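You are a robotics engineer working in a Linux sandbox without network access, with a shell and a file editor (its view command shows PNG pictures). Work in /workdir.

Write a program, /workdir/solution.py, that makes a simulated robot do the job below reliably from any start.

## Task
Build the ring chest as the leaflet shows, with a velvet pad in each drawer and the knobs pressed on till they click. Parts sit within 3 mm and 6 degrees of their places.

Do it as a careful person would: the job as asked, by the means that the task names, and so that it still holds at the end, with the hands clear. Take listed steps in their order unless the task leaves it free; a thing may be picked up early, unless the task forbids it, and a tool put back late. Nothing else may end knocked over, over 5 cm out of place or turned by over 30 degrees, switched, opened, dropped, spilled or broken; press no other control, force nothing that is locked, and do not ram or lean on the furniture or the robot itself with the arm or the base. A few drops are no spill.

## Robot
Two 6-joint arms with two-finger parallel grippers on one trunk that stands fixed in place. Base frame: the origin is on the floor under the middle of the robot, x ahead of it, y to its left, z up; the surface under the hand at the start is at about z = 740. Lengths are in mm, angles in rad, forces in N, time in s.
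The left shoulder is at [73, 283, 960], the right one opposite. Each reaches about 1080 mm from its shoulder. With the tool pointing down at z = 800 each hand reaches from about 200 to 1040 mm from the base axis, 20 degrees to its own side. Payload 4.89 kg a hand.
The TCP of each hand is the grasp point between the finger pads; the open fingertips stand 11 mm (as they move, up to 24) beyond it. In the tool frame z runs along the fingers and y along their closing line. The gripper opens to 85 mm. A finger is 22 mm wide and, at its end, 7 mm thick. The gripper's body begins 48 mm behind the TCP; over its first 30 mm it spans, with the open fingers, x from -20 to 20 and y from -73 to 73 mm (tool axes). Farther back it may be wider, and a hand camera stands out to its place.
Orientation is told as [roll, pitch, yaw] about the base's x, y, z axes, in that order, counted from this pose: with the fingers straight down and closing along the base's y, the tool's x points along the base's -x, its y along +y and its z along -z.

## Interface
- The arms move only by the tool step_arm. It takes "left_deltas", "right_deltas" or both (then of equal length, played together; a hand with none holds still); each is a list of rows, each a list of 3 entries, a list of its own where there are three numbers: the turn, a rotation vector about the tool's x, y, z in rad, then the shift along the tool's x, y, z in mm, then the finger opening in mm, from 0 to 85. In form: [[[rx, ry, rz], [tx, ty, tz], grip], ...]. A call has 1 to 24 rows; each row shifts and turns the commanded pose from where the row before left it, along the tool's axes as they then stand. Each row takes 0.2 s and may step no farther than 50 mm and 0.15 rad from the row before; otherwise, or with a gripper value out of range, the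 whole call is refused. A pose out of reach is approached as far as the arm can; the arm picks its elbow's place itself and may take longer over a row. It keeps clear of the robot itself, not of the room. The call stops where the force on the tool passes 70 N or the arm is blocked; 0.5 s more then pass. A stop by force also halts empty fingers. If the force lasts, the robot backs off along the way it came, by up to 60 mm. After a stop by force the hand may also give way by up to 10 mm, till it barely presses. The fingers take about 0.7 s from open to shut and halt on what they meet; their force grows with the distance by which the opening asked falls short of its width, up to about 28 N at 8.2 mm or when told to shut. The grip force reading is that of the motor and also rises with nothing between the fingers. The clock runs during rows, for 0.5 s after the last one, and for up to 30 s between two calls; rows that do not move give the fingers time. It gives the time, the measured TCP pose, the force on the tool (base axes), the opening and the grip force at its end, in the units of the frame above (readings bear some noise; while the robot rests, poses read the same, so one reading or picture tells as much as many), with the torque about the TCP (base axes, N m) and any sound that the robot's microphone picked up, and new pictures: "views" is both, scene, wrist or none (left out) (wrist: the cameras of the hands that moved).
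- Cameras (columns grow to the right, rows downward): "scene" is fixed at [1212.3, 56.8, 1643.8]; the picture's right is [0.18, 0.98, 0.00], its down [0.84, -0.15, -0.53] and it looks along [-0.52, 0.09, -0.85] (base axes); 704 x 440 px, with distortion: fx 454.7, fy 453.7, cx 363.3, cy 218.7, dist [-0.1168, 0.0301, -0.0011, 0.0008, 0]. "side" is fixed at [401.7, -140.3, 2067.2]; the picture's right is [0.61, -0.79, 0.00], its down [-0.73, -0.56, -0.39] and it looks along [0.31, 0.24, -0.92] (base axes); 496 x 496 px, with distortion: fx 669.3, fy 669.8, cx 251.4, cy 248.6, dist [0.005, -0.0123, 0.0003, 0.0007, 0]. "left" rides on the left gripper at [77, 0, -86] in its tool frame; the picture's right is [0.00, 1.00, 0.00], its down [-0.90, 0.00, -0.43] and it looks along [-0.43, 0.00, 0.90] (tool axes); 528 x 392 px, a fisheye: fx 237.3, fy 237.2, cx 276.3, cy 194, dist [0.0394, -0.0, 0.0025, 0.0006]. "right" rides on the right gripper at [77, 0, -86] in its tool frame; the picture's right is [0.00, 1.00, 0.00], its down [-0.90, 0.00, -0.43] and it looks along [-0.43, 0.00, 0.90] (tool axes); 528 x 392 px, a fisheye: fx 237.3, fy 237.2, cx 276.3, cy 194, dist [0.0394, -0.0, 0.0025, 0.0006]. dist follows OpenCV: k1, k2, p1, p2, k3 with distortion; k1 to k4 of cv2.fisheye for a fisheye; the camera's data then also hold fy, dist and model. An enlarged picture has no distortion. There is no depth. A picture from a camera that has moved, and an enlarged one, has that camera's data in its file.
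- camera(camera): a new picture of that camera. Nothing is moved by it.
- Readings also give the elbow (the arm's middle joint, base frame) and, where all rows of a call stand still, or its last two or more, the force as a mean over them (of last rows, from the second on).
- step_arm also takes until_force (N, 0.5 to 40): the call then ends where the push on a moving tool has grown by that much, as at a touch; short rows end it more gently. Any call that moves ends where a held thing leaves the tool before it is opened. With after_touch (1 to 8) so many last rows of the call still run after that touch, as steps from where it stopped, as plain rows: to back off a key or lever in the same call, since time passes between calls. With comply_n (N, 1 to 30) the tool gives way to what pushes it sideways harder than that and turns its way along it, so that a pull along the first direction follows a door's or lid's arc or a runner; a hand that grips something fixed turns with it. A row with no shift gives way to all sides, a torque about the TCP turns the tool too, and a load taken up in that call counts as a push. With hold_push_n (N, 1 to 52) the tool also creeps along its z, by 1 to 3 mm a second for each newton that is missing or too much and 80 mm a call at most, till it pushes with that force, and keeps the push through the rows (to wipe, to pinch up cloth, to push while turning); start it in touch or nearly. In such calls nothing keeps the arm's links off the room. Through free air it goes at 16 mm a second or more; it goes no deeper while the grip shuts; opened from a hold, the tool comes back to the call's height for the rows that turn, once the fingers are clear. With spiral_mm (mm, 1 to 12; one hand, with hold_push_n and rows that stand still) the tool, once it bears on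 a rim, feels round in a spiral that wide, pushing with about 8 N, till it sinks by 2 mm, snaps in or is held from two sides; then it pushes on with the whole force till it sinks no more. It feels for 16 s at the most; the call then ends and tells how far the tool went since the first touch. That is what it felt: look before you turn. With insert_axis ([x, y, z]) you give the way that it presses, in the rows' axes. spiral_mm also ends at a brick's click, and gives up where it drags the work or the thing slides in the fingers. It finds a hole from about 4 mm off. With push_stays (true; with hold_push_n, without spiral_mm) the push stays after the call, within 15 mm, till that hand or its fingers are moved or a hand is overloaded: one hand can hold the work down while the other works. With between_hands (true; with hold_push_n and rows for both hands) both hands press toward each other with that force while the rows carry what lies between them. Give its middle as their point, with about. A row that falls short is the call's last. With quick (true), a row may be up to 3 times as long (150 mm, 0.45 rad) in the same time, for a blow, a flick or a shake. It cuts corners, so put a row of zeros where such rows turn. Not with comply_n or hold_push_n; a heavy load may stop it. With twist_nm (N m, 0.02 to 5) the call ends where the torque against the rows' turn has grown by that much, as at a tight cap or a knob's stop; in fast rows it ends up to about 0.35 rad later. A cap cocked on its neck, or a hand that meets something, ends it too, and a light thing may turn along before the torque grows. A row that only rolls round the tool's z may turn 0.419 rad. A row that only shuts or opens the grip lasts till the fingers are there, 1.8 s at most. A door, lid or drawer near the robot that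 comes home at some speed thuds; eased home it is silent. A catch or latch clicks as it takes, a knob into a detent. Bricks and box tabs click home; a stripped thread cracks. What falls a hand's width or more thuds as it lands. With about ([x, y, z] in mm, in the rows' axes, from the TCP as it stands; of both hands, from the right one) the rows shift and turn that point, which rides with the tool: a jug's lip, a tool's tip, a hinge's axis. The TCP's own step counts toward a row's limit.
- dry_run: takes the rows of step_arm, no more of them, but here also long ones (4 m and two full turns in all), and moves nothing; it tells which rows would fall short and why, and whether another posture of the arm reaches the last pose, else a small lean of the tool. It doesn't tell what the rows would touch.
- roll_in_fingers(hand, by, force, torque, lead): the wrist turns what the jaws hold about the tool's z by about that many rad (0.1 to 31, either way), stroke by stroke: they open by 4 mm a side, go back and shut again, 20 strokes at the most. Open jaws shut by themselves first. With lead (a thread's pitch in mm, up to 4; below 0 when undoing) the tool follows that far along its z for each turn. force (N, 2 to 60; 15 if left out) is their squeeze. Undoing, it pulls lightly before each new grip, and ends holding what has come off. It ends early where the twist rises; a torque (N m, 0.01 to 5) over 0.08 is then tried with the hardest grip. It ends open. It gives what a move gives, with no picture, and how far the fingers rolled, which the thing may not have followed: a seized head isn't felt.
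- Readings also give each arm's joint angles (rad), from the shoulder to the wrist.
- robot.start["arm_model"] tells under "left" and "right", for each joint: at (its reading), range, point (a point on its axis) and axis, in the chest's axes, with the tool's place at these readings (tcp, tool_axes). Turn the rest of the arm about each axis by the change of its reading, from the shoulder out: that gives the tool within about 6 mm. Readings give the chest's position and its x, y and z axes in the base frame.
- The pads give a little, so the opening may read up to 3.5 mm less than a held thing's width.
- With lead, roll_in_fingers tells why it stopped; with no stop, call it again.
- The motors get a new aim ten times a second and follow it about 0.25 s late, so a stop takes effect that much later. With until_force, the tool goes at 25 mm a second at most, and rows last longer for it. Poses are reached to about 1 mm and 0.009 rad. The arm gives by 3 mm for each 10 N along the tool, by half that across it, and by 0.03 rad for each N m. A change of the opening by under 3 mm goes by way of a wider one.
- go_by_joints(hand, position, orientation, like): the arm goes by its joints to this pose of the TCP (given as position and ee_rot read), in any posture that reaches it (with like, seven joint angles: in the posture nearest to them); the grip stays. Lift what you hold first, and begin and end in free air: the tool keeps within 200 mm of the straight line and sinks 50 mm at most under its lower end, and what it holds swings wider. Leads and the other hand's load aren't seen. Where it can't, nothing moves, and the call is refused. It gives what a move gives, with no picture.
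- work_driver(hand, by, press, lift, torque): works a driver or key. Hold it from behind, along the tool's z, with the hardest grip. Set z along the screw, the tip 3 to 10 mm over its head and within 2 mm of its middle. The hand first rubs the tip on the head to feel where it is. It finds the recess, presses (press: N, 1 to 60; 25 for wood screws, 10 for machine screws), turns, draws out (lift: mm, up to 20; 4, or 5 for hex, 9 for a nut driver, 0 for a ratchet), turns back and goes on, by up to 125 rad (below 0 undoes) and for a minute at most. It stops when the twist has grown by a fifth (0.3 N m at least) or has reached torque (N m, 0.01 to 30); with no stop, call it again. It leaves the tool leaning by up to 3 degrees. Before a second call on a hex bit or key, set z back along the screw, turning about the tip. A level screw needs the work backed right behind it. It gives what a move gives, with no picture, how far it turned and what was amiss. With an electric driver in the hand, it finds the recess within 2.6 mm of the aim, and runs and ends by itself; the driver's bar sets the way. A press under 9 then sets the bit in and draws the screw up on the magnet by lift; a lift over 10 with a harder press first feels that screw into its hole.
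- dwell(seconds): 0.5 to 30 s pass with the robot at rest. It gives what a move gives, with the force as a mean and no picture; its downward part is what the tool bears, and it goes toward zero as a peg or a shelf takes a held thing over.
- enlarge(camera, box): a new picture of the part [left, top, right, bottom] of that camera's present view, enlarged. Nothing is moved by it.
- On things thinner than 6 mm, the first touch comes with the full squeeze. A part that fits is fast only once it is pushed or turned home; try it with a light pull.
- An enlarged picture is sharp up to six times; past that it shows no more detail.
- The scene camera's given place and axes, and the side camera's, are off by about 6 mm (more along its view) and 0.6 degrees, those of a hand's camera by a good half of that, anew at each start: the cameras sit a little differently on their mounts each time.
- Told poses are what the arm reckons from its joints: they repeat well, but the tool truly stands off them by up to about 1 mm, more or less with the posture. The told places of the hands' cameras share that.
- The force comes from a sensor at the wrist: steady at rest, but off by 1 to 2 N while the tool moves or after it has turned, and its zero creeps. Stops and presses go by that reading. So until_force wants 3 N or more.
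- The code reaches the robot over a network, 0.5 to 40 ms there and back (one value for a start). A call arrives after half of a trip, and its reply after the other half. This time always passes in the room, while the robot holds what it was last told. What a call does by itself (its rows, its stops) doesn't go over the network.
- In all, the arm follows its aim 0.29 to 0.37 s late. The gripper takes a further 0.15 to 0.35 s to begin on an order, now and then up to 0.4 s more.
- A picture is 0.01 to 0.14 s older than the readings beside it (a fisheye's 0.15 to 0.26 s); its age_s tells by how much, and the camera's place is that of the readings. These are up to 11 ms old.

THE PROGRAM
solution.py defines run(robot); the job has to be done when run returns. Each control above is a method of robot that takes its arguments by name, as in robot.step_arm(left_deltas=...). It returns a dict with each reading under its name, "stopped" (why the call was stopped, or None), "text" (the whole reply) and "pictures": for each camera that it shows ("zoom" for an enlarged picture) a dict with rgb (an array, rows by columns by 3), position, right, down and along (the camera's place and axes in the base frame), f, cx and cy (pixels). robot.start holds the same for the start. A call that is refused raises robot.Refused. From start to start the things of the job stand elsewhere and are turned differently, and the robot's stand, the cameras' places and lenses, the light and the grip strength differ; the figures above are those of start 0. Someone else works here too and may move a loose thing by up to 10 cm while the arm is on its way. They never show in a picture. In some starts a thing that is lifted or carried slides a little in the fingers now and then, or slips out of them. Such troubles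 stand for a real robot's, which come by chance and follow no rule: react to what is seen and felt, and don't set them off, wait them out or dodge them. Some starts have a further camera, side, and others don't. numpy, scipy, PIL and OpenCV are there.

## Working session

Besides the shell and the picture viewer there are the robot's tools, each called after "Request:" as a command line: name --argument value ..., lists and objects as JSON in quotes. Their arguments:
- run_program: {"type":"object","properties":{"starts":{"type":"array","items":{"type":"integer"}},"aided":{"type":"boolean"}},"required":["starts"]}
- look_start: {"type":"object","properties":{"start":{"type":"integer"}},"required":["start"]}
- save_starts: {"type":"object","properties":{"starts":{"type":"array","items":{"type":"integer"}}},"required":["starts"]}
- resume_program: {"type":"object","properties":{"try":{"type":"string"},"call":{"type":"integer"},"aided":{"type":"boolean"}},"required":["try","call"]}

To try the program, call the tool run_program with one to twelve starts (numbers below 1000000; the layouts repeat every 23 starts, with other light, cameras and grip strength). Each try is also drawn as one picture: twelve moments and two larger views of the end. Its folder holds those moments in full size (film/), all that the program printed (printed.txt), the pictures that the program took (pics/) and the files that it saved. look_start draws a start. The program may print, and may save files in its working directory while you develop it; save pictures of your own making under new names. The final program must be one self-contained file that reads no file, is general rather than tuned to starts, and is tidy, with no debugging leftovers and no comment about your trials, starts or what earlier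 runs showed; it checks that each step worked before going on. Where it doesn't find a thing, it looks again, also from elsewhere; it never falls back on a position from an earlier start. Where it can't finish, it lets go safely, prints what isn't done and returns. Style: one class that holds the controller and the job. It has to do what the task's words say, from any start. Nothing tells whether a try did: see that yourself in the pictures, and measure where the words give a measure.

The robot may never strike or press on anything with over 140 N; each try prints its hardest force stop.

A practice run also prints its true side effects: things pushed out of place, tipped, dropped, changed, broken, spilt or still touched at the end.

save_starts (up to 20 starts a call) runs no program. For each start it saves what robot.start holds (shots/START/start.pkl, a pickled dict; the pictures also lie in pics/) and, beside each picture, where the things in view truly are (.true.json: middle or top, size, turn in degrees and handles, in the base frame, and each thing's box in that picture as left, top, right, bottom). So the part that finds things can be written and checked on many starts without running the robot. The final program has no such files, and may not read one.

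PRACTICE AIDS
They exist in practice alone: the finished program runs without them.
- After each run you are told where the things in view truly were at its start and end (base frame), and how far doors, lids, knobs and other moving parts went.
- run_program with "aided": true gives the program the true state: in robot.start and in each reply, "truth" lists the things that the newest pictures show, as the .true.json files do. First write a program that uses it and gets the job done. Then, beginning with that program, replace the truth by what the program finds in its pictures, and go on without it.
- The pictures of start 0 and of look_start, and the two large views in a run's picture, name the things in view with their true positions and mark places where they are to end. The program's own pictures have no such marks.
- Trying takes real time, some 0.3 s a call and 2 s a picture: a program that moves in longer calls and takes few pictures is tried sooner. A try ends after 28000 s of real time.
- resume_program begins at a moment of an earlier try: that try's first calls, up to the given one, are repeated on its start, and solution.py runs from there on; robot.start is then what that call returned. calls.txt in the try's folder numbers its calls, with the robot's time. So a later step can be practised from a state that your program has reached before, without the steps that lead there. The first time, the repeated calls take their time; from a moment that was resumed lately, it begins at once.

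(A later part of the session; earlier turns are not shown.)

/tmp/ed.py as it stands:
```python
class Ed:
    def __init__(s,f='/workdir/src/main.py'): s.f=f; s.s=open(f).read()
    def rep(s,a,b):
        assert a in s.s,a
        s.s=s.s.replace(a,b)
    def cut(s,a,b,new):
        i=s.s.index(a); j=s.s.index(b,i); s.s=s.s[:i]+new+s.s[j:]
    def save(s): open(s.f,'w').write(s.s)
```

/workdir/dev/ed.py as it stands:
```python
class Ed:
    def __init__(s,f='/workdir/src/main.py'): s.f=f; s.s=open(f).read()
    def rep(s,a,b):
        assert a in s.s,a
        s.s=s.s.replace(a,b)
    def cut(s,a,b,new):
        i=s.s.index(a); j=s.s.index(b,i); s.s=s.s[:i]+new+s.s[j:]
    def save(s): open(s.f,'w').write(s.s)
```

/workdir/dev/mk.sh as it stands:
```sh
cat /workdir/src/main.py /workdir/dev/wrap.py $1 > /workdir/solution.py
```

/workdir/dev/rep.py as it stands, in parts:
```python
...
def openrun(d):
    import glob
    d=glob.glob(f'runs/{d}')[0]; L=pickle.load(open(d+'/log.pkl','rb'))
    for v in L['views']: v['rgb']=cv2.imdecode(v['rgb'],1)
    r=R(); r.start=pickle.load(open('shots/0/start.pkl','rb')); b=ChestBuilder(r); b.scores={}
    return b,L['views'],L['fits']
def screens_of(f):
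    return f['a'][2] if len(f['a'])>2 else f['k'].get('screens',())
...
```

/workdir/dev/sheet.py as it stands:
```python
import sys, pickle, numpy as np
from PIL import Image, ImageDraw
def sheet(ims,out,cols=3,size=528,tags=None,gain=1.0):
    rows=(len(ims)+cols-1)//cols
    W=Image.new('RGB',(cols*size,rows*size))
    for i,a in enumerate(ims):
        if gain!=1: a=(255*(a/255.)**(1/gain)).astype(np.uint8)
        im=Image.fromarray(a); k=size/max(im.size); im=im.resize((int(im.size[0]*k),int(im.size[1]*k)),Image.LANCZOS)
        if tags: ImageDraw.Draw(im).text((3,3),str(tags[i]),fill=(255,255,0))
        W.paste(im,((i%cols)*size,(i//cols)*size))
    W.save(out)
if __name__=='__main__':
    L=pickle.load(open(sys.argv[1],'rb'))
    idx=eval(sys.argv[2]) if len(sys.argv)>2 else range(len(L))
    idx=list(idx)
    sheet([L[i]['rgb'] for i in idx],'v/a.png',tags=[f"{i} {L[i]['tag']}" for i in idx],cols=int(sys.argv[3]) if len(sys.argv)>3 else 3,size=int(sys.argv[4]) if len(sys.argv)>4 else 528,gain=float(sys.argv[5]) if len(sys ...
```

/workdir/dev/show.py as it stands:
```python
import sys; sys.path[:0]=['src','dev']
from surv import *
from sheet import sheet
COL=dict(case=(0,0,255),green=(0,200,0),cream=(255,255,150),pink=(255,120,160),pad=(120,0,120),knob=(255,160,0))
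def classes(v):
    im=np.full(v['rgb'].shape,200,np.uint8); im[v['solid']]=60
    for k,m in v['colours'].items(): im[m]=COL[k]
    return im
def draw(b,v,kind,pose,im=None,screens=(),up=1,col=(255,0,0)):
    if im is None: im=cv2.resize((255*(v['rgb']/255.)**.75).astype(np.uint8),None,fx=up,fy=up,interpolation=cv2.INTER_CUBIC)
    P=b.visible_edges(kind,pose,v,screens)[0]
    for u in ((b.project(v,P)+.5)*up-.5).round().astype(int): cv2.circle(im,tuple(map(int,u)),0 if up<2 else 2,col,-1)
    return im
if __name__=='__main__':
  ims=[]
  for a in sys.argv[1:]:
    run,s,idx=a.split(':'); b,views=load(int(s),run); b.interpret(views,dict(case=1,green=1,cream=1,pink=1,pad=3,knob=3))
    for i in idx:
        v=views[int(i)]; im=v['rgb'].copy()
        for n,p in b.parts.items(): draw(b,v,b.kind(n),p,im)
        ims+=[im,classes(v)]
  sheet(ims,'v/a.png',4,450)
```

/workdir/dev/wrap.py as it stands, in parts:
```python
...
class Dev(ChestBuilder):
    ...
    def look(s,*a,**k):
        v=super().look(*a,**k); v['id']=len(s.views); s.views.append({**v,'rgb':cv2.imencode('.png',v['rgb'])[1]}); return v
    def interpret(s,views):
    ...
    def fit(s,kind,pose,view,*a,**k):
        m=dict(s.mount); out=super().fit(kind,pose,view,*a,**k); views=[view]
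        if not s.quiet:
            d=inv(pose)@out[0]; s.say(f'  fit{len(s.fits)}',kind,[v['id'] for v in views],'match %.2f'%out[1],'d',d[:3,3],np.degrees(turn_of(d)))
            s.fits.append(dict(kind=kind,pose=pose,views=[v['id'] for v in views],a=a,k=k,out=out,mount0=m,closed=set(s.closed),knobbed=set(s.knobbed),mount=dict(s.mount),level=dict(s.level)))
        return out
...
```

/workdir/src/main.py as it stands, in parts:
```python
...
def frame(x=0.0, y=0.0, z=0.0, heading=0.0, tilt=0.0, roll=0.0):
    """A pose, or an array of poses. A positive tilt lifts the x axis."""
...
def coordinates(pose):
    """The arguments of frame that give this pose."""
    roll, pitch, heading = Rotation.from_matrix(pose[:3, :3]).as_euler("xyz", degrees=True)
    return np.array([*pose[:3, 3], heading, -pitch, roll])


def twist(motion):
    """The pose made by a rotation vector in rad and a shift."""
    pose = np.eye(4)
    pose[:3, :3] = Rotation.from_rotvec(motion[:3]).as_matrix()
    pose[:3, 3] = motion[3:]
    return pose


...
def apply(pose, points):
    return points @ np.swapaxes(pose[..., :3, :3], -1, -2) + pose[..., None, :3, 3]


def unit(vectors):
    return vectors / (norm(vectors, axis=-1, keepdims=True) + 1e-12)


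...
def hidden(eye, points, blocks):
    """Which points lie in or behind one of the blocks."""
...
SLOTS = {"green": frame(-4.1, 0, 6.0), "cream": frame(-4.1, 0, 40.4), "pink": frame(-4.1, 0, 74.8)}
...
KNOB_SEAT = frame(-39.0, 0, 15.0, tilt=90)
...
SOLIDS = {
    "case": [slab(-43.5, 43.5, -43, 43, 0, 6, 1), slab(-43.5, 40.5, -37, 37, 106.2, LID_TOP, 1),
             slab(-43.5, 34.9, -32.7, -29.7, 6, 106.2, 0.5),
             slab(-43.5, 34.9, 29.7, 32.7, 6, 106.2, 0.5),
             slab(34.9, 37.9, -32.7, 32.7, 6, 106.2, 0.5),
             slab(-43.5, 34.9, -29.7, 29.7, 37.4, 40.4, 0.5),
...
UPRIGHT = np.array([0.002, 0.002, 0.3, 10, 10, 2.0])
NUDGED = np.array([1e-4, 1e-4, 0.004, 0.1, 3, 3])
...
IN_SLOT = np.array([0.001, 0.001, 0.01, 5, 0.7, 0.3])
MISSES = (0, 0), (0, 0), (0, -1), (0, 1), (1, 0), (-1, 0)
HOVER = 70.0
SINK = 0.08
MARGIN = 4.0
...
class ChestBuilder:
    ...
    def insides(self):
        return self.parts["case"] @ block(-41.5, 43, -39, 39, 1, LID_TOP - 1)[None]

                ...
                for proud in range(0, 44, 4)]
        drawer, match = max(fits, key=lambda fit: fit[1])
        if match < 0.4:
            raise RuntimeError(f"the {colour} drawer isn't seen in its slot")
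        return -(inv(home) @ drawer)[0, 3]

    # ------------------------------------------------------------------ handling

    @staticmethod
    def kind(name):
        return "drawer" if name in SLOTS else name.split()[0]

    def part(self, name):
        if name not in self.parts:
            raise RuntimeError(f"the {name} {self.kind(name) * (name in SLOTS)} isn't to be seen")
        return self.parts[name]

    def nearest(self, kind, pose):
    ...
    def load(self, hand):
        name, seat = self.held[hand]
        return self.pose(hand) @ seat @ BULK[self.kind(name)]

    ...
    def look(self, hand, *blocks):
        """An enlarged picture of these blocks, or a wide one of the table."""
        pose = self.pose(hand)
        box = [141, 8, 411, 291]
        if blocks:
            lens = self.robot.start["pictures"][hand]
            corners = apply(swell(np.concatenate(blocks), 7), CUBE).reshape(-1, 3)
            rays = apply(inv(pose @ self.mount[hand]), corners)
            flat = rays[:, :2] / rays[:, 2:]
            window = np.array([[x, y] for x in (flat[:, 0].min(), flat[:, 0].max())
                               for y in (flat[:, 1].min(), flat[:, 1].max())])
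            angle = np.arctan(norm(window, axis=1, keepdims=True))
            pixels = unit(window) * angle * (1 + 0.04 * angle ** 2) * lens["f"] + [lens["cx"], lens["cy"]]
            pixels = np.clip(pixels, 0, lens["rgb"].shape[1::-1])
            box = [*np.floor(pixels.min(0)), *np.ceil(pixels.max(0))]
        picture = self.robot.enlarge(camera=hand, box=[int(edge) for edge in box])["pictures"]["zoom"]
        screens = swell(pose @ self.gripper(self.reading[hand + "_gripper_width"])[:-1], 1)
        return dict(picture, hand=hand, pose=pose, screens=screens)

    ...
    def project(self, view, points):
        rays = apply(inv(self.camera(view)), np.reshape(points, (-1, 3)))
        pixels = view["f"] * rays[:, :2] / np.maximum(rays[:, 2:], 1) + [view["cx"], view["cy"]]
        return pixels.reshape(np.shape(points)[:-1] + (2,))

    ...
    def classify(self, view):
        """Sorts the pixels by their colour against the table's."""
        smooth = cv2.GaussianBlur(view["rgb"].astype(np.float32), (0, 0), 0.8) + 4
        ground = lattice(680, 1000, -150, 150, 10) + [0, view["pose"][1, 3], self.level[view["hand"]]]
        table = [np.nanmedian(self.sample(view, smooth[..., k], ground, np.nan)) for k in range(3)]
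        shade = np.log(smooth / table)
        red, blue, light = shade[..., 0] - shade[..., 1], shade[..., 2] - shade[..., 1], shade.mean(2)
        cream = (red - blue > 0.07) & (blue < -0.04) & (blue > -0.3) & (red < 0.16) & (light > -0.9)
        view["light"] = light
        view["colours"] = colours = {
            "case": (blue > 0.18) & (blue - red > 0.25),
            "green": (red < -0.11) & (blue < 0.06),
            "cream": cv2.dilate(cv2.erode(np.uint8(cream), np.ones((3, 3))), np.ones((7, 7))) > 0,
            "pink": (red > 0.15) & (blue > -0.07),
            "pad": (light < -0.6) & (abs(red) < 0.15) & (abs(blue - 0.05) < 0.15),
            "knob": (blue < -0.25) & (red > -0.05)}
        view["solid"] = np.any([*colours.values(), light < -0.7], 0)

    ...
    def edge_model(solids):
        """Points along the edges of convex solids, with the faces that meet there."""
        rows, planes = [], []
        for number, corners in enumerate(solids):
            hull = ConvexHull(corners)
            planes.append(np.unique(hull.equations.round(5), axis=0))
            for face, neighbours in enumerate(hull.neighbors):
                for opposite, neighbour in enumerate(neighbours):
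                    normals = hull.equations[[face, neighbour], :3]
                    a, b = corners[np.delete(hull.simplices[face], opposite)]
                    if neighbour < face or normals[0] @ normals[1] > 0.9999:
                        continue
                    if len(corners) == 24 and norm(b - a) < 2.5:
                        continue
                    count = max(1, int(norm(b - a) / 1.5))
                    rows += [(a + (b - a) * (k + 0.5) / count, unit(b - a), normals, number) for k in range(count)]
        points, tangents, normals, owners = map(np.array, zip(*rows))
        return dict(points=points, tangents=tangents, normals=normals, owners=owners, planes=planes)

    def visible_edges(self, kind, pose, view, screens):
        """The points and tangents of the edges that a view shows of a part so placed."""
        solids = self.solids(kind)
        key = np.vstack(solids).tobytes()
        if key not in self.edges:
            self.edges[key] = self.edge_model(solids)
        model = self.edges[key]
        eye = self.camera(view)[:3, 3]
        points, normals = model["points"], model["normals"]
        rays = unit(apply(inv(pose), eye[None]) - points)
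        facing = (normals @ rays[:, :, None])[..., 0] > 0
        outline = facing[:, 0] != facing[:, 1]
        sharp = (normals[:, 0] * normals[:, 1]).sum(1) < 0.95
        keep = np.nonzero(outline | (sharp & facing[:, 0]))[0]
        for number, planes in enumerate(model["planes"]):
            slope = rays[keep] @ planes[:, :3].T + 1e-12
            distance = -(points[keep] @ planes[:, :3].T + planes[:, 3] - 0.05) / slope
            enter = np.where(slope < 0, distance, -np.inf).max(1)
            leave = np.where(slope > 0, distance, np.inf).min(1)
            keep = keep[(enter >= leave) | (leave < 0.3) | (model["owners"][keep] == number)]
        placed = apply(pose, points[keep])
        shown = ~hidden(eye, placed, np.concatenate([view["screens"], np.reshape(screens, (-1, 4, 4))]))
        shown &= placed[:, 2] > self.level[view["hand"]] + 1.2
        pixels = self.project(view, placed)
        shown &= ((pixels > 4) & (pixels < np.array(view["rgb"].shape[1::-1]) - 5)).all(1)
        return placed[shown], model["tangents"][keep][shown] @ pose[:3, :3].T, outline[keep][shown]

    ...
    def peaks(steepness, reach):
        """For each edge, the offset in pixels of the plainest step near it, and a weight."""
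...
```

```bash
cd /workdir && cp src/main.py dev/main_019.py && python3 - <<'E'
import sys; sys.path[:0]=['dev']
from ed import Ed
e=Ed()
e.cut("    def visible_edges(","    @staticmethod\n    def peaks(",'''    def visible_edges(self, name, pose, view, screens):
        """The edges that a view shows of a part so placed: points, tangents, which are outline.

        The tangents of the outline all run the same way round the part.
        """
        solids = self.solids(name)
        key = np.vstack(solids).tobytes()
        if key not in self.edges:
            self.edges[key] = self.edge_model(solids)
        points, tangents, normals, owners, faces = self.edges[key]
        eye = self.camera(view)[:3, 3]
        rays = unit(apply(inv(pose), eye[None]) - points)
        facing = (normals @ rays[:, :, None])[..., 0] > 0
        outline = facing[:, 0] != facing[:, 1]
        sharp = (normals[:, 0] * normals[:, 1]).sum(1) < 0.95
        keep = np.nonzero(outline | (sharp & facing[:, 0]))[0]
        for number, planes in enumerate(faces):
            slope = rays[keep] @ planes[:, :3].T + 1e-12
            distance = -(points[keep] @ planes[:, :3].T + planes[:, 3] - 0.05) / slope
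            enter = np.where(slope < 0, distance, -np.inf).max(1)
            leave = np.where(slope > 0, distance, np.inf).min(1)
            keep = keep[(enter >= leave) | (leave < 0.3) | (owners[keep] == number)]
        placed = apply(pose, points[keep])
        screens = np.concatenate([view["screens"], np.reshape(screens, (-1, 4, 4))])
        shown = ~hidden(eye, placed, screens) & (placed[:, 2] > self.level[view["hand"]] + 1.2)
        pixels = self.project(view, placed)
        shown &= ((pixels > 4) & (pixels < np.array(view["rgb"].shape[1::-1]) - 5)).all(1)
        keep = keep[shown]
        forward = (np.cross(rays[keep], normals[keep].sum(1)) * tangents[keep]).sum(1) > 0
        tangents = np.where(forward[:, None], tangents[keep], -tangents[keep])
        return placed[shown], tangents @ pose[:3, :3].T, outline[keep]

    def scan(self, name, pose, view, screens, pivot, reach):
        """Measures how steep the picture is across each edge, up to reach mm to each side.

        Also gives how far each edge moves across itself as the part moves about the pivot,
        which edges are outline, and the reach in pixels. A pad is dark, so whatever is light
        on the inner side of its edge counts against it.
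        """
        points, tangents, outline = self.visible_edges(name, pose, view, screens)
        if outline.sum() < 12:
            raise LookupError
        camera = self.camera(view)
        rays = apply(inv(camera), points)
        reach = max(reach * view["f"] / norm(rays.mean(0)), 1.5)
        pixels = self.project(view, points)
        along = unit(self.project(view, points + 0.1 * tangents) - pixels)
        normals = along[:, ::-1] * [-1, 1]
        offsets = np.arange(-2 * int(1.5 * reach) - 4, 2 * int(1.5 * reach) + 5) / 2
        places = pixels[:, None] + offsets[:, None] * normals[:, None]
        profile = np.mean([cv2.remap(view["smooth"], np.float32(places + shift * along[:, None]), None,
                                     cv2.INTER_LINEAR, borderMode=cv2.BORDER_REPLICATE)
                           for shift in range(-2, 3)], 0)
        steepness = norm(profile[:, 3:-1] - profile[:, 1:-3], axis=2)
        if self.kind(name) == "pad":
            inner = profile[:, :-4].mean(2)
            steepness[inner > 1.5 * np.median(inner[:, 0]) + 5] = -4
        push = np.c_[normals, -(normals * rays[:, :2]).sum(1) / rays[:, 2]] * view["f"] / rays[:, 2:]
        push = push @ camera[:3, :3].T @ pivot[:3, :3]
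        return steepness, np.c_[np.cross(apply(inv(pivot), points), push), push], outline, reach

    def fit(self, name, guesses, view, freedom, reach, screens=(), pivot=None):
        """Fits a part's edges to a view, from up to reach mm off one of the guesses.

        The freedom is counted in the pivot's axes, or the part's own. Gives the pose and
        the share of its outline that lies on edges of the picture.
        """
        guesses, freedom = np.reshape(guesses, (-1, 4, 4)), np.array(freedom)
        fits = [(-1.0, guesses[0], 0.0)]
        for guess in guesses:
            axes = guess if pivot is None else pivot
            with contextlib.suppress(LookupError):
                for motion in self.search(*self.scan(name, guess, view, screens, axes, reach), freedom):
                    for span in (0.45 * reach ** 0.5, 0.5, 0.4, 0.3, 0.3):
                        pose = axes @ twist(motion) @ inv(axes) @ guess
                        edges = self.scan(name, pose, view, screens, axes, span)
                        motion, merit, match = self.refine(*edges, freedom, motion)
                    fits.append((merit, axes @ twist(motion) @ inv(axes) @ guess, match))
        return max(fits, key=lambda fit: fit[0])[1:]

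    @staticmethod
    def search(steepness, slopes, outline, reach, freedom):
        """A few distinct motions that lay many edges on steps of the picture."""
        some = np.linspace(0, len(slopes) - 1, min(len(slopes), 300)).astype(int)
        response = np.clip((steepness[some] - 2) / 8, -1, 1) * (0.5 + outline[some, None])
        slopes, middle = slopes[some], response.shape[1] // 2
        spread = np.minimum(freedom, 0.4 * reach / np.sqrt((slopes ** 2).mean(0) + 1e-9))
        dice = np.random.default_rng(0)
        best = [np.zeros(6)]
        for share in (1, 0.5, 0.25, 0.12, 0.06):
            trials = np.vstack([best, dice.choice(best, 1500) + dice.normal(size=(1500, 6)) * spread * share])
            shifts = trials @ slopes.T
            blurred = gaussian_filter1d(response, max(0.2 * share * reach, 1), axis=1)
            columns = (2 * shifts + middle).round().astype(int).clip(0, 2 * middle)
            merit = blurred[np.arange(len(slopes)), columns].mean(1)
            left = np.argsort(RESTRAINT * ((trials / freedom) ** 2).sum(1) - merit)
            best = []
            while len(left) and len(best) < 12:
                best.append(trials[left[0]])
                apart = (shifts[left, ::4] - shifts[left[0], ::4]).std(1)
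                left = left[apart > max(0.12 * share * reach, 1.5)]
        return [np.zeros(6), *best[:4]]

    def refine(self, steepness, slopes, outline, reach, freedom, motion):
        """Pulls the edges onto the nearest steps. Gives the new motion, its merit and match."""
        offsets, weights = self.peaks(steepness, reach)
        prior, change = freedom ** -2.0, np.zeros(6)
        for _ in range(5):
            trust = weights / (1 + (3 * (offsets - slopes @ change) / reach) ** 2) / reach
            change = np.linalg.solve(slopes.T * trust @ slopes + np.diag(prior),
                                     slopes.T * trust @ offsets - prior * motion)
        hits = (0.6 * np.minimum(4 * weights, 1) + 0.4 * weights) * np.exp(-2 * (offsets / reach) ** 2)
        hits -= steepness[:, steepness.shape[1] // 2] < 0
        merit = np.average(hits, weights=0.5 + outline) - RESTRAINT * prior @ motion ** 2
        return motion + change, merit, np.mean(((weights > 0.1) & (abs(offsets) < reach))[outline])

''')
e.rep("""        points, tangents, normals, owners = map(np.array, zip(*rows))
        return dict(points=points, tangents=tangents, normals=normals, owners=owners, planes=planes)
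""","""        return (*map(np.array, zip(*rows)), planes)
""")
e.rep('''        return dict(picture, hand=hand, pose=pose, screens=screens)''','''        smooth = cv2.GaussianBlur(picture["rgb"].astype(np.float32), (0, 0), 0.8)
        return dict(picture, hand=hand, pose=pose, screens=screens, smooth=smooth)''')
e.rep('''        smooth = cv2.GaussianBlur(view["rgb"].astype(np.float32), (0, 0), 0.8) + 4''','''        smooth = view["smooth"] + 4''')
e.rep("HOVER = 70.0\n","RESTRAINT = 0.004\nHOVER = 70.0\n")
e.save()
e=Ed('dev/wrap.py'); e.rep("{**v,'rgb':","{**v,'smooth':None,'rgb':"); e.rep("d=inv(pose)@out[0];","d=inv(np.reshape(pose,(-1,4,4))[0])@out[0];"); e.save()
e=Ed('dev/rep.py'); e.rep("v['rgb']=cv2.imdecode(v['rgb'],1)","v['rgb']=cv2.imdecode(v['rgb'],1); v['smooth']=cv2.GaussianBlur(v['rgb'].astype(np.float32),(0,0),.8)"); e.save()
E
cat > /tmp/t.py <<'E'
import sys,time; sys.path[:0]=['src','dev']
from rep import *
import main
S0=[p.copy() for p in SOLIDS['case']]
for run in ('019_start8','019_start10','019_start0'):
  b,V,F=openrun(run); first=True
  for i,f in enumerate(F):
    if 'survey' in f: first=True
    if f.get('kind')=='case' and np.allclose(f['a'][0],NUDGED):
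        b.mount=dict(f['mount']); b.level=dict(f['level']); b.closed=f['closed']; v=V[f['views'][0]]
        main.SOLIDS['case'][:]=[p*[1,1,1-.0155] for p in S0]
        g=f['pose'].copy(); g[2,3]=b.level[v['hand']]; old=dict(SLOTS)
        for c in SLOTS: SLOTS[c]=frame(z=-.0155*old[c][2,3])@old[c]
        out=[]
        for fr in ([1e-4,1e-4,.004,.1,3,3],[1e-4,1e-4,.004,3,3,3],[1e-4,1e-4,.004,3,3,.1]):
            o,m=b.fit('case',g,v,fr,4,screens_of(f)); d=inv(g)@o; out.append('%.2f %s'%(m,d[:3,3]))
        SLOTS.update(old)
        print(run[4:],i,len(b.closed),'first' if first else '     ',*out,sep='  '); first=False
E
python3 /tmp/t.py
```

```text
start8  20  0  first  1.00 [ 0.    0.33 -0.18]  1.00 [ 0.11  0.35 -0.2 ]  1.00 [-0.6   0.32 -0.03]
start8  23  0         0.79 [-0.02  0.2   1.03]  1.00 [ 4.17  1.16 -0.  ]  1.00 [ 4.3   1.14 -0.  ]
start8  26  0         0.78 [-0.   -0.44  1.28]  1.00 [ 5.7   0.71 -0.  ]  1.00 [ 5.69  0.71 -0.  ]
start8  29  0         0.76 [-0.   -0.38  1.68]  1.00 [ 7.04  0.87 -0.  ]  1.00 [ 7.97  1.03 -0.  ]
start8  32  0         0.23 [ 0.   -0.26 -0.31]  1.00 [ 8.77  1.21 -0.  ]  1.00 [ 8.77  1.21 -0.  ]
start8  35  0         0.78 [0.01 0.08 4.13]  0.50 [ 0.53  0.03 -0.32]  0.55 [-0.28  0.08 -0.06]
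start8  41  0  first  1.00 [ 0.    0.19 -0.01]  1.00 [ 0.14  0.2  -0.04]  1.00 [-0.01  0.2  -0.  ]
start8  44  0         1.00 [ 0.    0.1  -0.14]  1.00 [ 0.49  0.14 -0.23]  1.00 [-0.35  0.11 -0.05]
start8  68  1  first  0.99 [ 0.02  0.19 -0.  ]  1.00 [ 0.57  0.2  -0.12]  1.00 [ 0.37  0.21 -0.06]
start8  83  2  first  0.83 [ 0.05 -0.   -0.05]  0.83 [ 0.51 -0.01 -0.1 ]  0.83 [ 0.42 -0.01 -0.08]
start10  20  0  first  1.00 [ 0.    0.61 -0.17]  1.00 [ 0.22  0.61 -0.23]  0.97 [-0.54  0.65 -0.03]
start10  35  1  first  0.93 [ 0.01 -0.31  0.05]  1.00 [ 0.79 -0.2  -0.13]  1.00 [ 0.45 -0.23 -0.04]
start10  38  1         1.00 [ 0.01  0.   -0.01]  1.00 [ 0.16  0.01 -0.04]  1.00 [ 0.07  0.   -0.01]
start10  54  2  first  0.83 [0.01 0.26 0.03]  0.83 [0.16 0.26 0.02]  0.83 [0.17 0.26 0.01]
start0  21  0  first  1.00 [-0.    0.26 -0.23]  1.00 [-0.14  0.26 -0.21]  0.99 [-0.73  0.23 -0.06]
start0  24  0         1.00 [-0.    0.14 -0.1 ]  1.00 [-0.06  0.14 -0.09]  1.00 [-0.29  0.14 -0.03]
start0  41  1  first  0.88 [ 0.01  0.58 -0.3 ]  0.93 [ 0.2   0.59 -0.34]  0.84 [-0.5   0.5  -0.11]
start0  57  2  first  0.97 [-0.04 -0.09 -0.17]  0.97 [-0.11 -0.08 -0.15]  0.96 [-0.15 -0.08 -0.14]
```

```bash
cd /workdir && cat > /tmp/t.py <<'E'
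import sys,time; sys.path[:0]=['src','dev']
from rep import *
L=pickle.load(open('runs/019_start8/log.pkl','rb'))
for m in L['moves']:
    if 232<=m['n']<=243: print(m['n'],m['hand'],'start',coordinates(m['start']),'goal',coordinates(m['corners'][-1]) if m['corners'] else '','end',coordinates(m['end']),len(m['corners']))
for run in ('019_start8','019_start10','019_start0','019_start1'):
  b,V,F=openrun(run)
  for i,f in enumerate(F):
    if f.get('kind')=='case' and np.allclose(f['a'][0],UPRIGHT) and F[i+1]['kind'] in SLOTS and F[i+1]['views']==f['views'] and not np.allclose(F[i-1].get('a',[0])[0],NUDGED) and F[i-1].get('kind') not in('drawer','knob'):
        b.mount=dict(f['mount']); b.level=dict(f['level']); b.closed=f['closed']; b.knobbed=f['knobbed']; v=V[f['views'][0]]; t=time.time()
        case,m=b.fit('case',f['pose'],v,UPRIGHT,4,screens_of(f)); b.parts={'case':case}; out=[]
        for c in SLOTS:
            if c in b.closed:
                home=case@SLOTS[c]; o,mm=b.fit(c,home@frame(-np.arange(0,42,4)),v,IN_SLOT,2.5,b.insides()); out.append('%s %.2f %s'%(c,mm,(inv(home)@o)[:3,3]))
                if c in b.knobbed: out.append('knob %.2f'%b.fit('knob',o@KNOB_SEAT,v,[1e-3]*3+[.5]*3,1,b.insides())[1])
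                else: out.append('none %.2f'%b.fit('knob',o@KNOB_SEAT,v,[1e-3]*3+[.5]*3,1,b.insides())[1])
        print(run[4:],i,'case %.2f'%m,(inv(f['out'][0])@case)[:3,3],*out,'%.1fs'%(time.time()-t))
E
python3 /tmp/t.py
```

```text
232 left start [708.3  445.   805.6   20.8    3.38  -1.09] goal [708.3  445.   811.54  20.8    3.38  -1.09] end [707.3  444.9  811.    20.8    3.32  -1.09] 1
233 left start [708.3  445.   811.54  20.8    3.38  -1.09] goal [ 676.79 -134.79  778.62   77.67    3.05    0.09] end [ 676.4  -135.7   781.5    77.29    2.69   -0.23] 3
235 left start [ 676.59 -135.25  780.06   77.58    2.96    0.01] goal [ 676.79 -134.79  769.62   77.67    3.05    0.09] end [ 676.8  -136.    781.6    77.29    2.58   -0.11] 1
236 left start [ 676.8  -136.    781.6    77.29    2.58   -0.11] goal  end [ 675.8  -135.6   780.8    77.81    2.98    0.23] 0
237 left start [ 676.8  -136.    781.6    77.29    2.58   -0.11] goal [ 675.97 -139.04  851.53   77.29    2.58   -0.11] end [ 675.4  -139.2   851.3    77.81    2.98    0.23] 1
238 left start [ 675.97 -139.04  851.53   77.29    2.58   -0.11] goal [ 600.  540. 1030.    0.   -0.    0.] end [ 595.    537.6  1036.7     0.4    -0.11    0.63] 1
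239 left start [ 595.    537.6  1036.7     0.4    -0.11    0.63] goal [ 595.1   537.05 1086.7     0.4    -0.11    0.63] end [ 595.4   537.1  1086.3     0.4    -0.11    0.63] 2
240 left start [ 595.1   537.05 1086.7     0.4    -0.11    0.63] goal [ 790.  190. 1030.    0.    8.    0.] end [ 790.3   189.7  1029.5     0.11    7.79    0.11] 1
242 left start [ 790.15  189.85 1029.75    0.03    7.95    0.03] goal [ 790.  430. 1030.    0.    8.    0.] end [ 790.7   429.9  1029.3    -0.      7.91   -0.11] 1
start8 88 case 0.80 [-0. -0.  0.] green 0.75 [-0.23  0.36  0.28] none 0.26 cream 0.63 [-0.72  0.27  0.32] none 0.30 pink 0.60 [-0.52  0.15  0.23] none 0.10 6.7s
start8 98 case 0.78 [ 0.76 -0.   -0.17] green 0.77 [-0.91 -0.01  0.14] knob 0.79 cream 0.67 [-0.57  0.29  0.35] none 0.30 pink 0.64 [-0.35  0.13  0.17] none 0.14 7.5s
start8 108 case 0.81 [ 0.3   0.01 -0.07] green 0.77 [-0.74  0.13  0.1 ] knob 0.82 cream 0.65 [-0.52  0.42  0.21] knob 0.83 pink 0.77 [-0.16  0.14  0.12] none 0.14 8.1s
start10 59 case 0.81 [-0.   -0.01  0.  ] green 0.66 [-0.39 -0.12  0.23] none 0.25 cream 0.67 [-0.53  0.2   0.3 ] none 0.33 pink 0.66 [-0.38 -0.06  0.2 ] none 0.08 6.3s
start10 61 case 0.85 [ 0.2   0.06 -0.45] cream 0.65 [-0.18  0.16  0.47] none 0.24 pink 0.69 [-0.81 -0.1   0.52] none 0.08 4.5s
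start10 64 case 0.80 [ 0.01  0.   -0.01] green 0.66 [-0.27 -0.01  0.26] none 0.29 cream 0.72 [-0.86  0.44  0.33] none 0.36 pink 0.69 [-0.71 -0.09  0.21] none 0.05 6.2s
start10 66 case 0.80 [0.   0.04 0.03] cream 0.82 [-0.53  0.31  0.43] none 0.27 pink 0.81 [-0.95 -0.03  0.36] none 0.08 4.1s
start10 69 case 0.82 [ 0.  0. -0.] green 0.76 [-0.28 -0.06  0.29] none 0.29 cream 0.72 [-1.    0.42  0.35] none 0.32 pink 0.64 [-0.46 -0.13  0.23] none 0.05 6.2s
start10 79 case 0.80 [ 0.01  0.   -0.01] green 0.76 [-0.25 -0.5   0.24] knob 0.79 cream 0.74 [-0.87  0.47  0.29] none 0.35 pink 0.65 [-0.36 -0.09  0.15] none 0.07 7.0s
start10 89 case 0.79 [ 0.    0.   -0.01] green 0.74 [-0.31 -0.56  0.2 ] knob 0.82 cream 0.65 [-0.45  0.3   0.24] knob 0.95 pink 0.62 [-0.47 -0.08  0.19] none 0.07 8.0s
start0 62 case 0.87 [-0.  0.  0.] green 0.79 [-0.15 -0.12  0.21] none 0.28 cream 0.78 [-0.43  0.17  0.16] none 0.39 pink 0.78 [-0.23  0.12  0.1 ] none 0.19 6.3s
start0 65 case 0.84 [-0. -0.  0.] green 0.75 [-0.13 -0.15  0.2 ] none 0.28 cream 0.72 [-0.47  0.08  0.15] none 0.37 pink 0.73 [-0.27  0.11  0.08] none 0.29 5.9s
start0 68 case 0.88 [-0.  0.  0.] green 0.79 [-0.13 -0.1   0.19] none 0.42 cream 0.78 [-0.5   0.14  0.21] none 0.38 pink 0.71 [-0.23  0.12  0.11] none 0.26 6.2s
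start0 71 case 0.85 [0. 0. 0.] green 0.79 [-0.18 -0.13  0.22] none 0.38 cream 0.74 [-0.48  0.14  0.15] none 0.39 pink 0.71 [-0.24  0.07  0.13] none 0.26 6.1s
start0 74 case 0.84 [-0.  0. -0.] green 0.79 [-0.14 -0.06  0.19] none 0.33 cream 0.69 [-0.44  0.08  0.14] none 0.37 pink 0.76 [-0.23  0.15  0.07] none 0.22 6.0s
start0 77 case 0.85 [ 0. -0. -0.] green 0.75 [-0.15 -0.04  0.2 ] none 0.34 cream 0.77 [-0.55  0.11  0.2 ] none 0.39 pink 0.72 [-0.12  0.15  0.06] none 0.19 6.1s
start0 80 case 0.85 [-0. -0.  0.] green 0.79 [-0.13 -0.09  0.2 ] none 0.37 cream 0.79 [-0.45  0.12  0.16] none 0.41 pink 0.68 [-0.26  0.08  0.11] none 0.22 6.2s
start0 91 case 0.84 [ 0.03  0.   -0.01] green 0.81 [-0.35 -0.44  0.02] knob 0.84 cream 0.73 [-0.15  0.15  0.09] none 0.38 pink 0.76 [ 0.01  0.13 -0.01] none 0.19 7.3s
start0 101 case 0.76 [-0. -0.  0.] green 0.79 [-0.55 -0.39  0.08] knob 0.83 cream 0.67 [-0.14  0.57  0.16] knob 0.85 pink 0.75 [-0.08  0.1   0.05] none 0.22 8.0s
start1 86 case 0.75 [ 0.   -0.01 -0.  ] green 0.77 [-0.18  0.12  0.17] none 0.34 cream 0.72 [-0.37 -0.08  0.19] none 0.38 pink 0.77 [-0.32 -0.07  0.14] none 0.12 6.3s
start1 96 case 0.73 [ 0. -0.  0.] green 0.74 [-0.23 -0.13  0.01] knob 0.82 cream 0.73 [-0.21 -0.03  0.12] none 0.36 pink 0.77 [-0.16 -0.02  0.08] none 0.14 7.0s
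start1 106 case 0.73 [-0.  0.  0.] green 0.79 [-0.29 -0.13  0.05] knob 0.81 cream 0.71 [-0.19 -0.17  0.15] knob 0.98 pink 0.71 [-0.26  0.01  0.08] none 0.14 8.1s
start1 115 case 0.80 [-0.11  0.04  0.07] green 0.74 [-0.46 -0.16  0.33] knob 0.82 cream 0.83 [-1.13 -0.29  1.07] knob 0.97 6.0s
start1 117 case 0.82 [ 0. -0. -0.] green 0.79 [-0.68 -0.15  0.47] knob 0.87 cream 0.84 [-0.54 -0.29  0.55] knob 0.95 5.8s
start1 120 case 0.75 [ 0.01 -0.   -0.01] green 0.79 [-0.22 -0.14  0.02] knob 0.84 cream 0.71 [-0.14 -0.18  0.14] knob 0.98 5.6s
```

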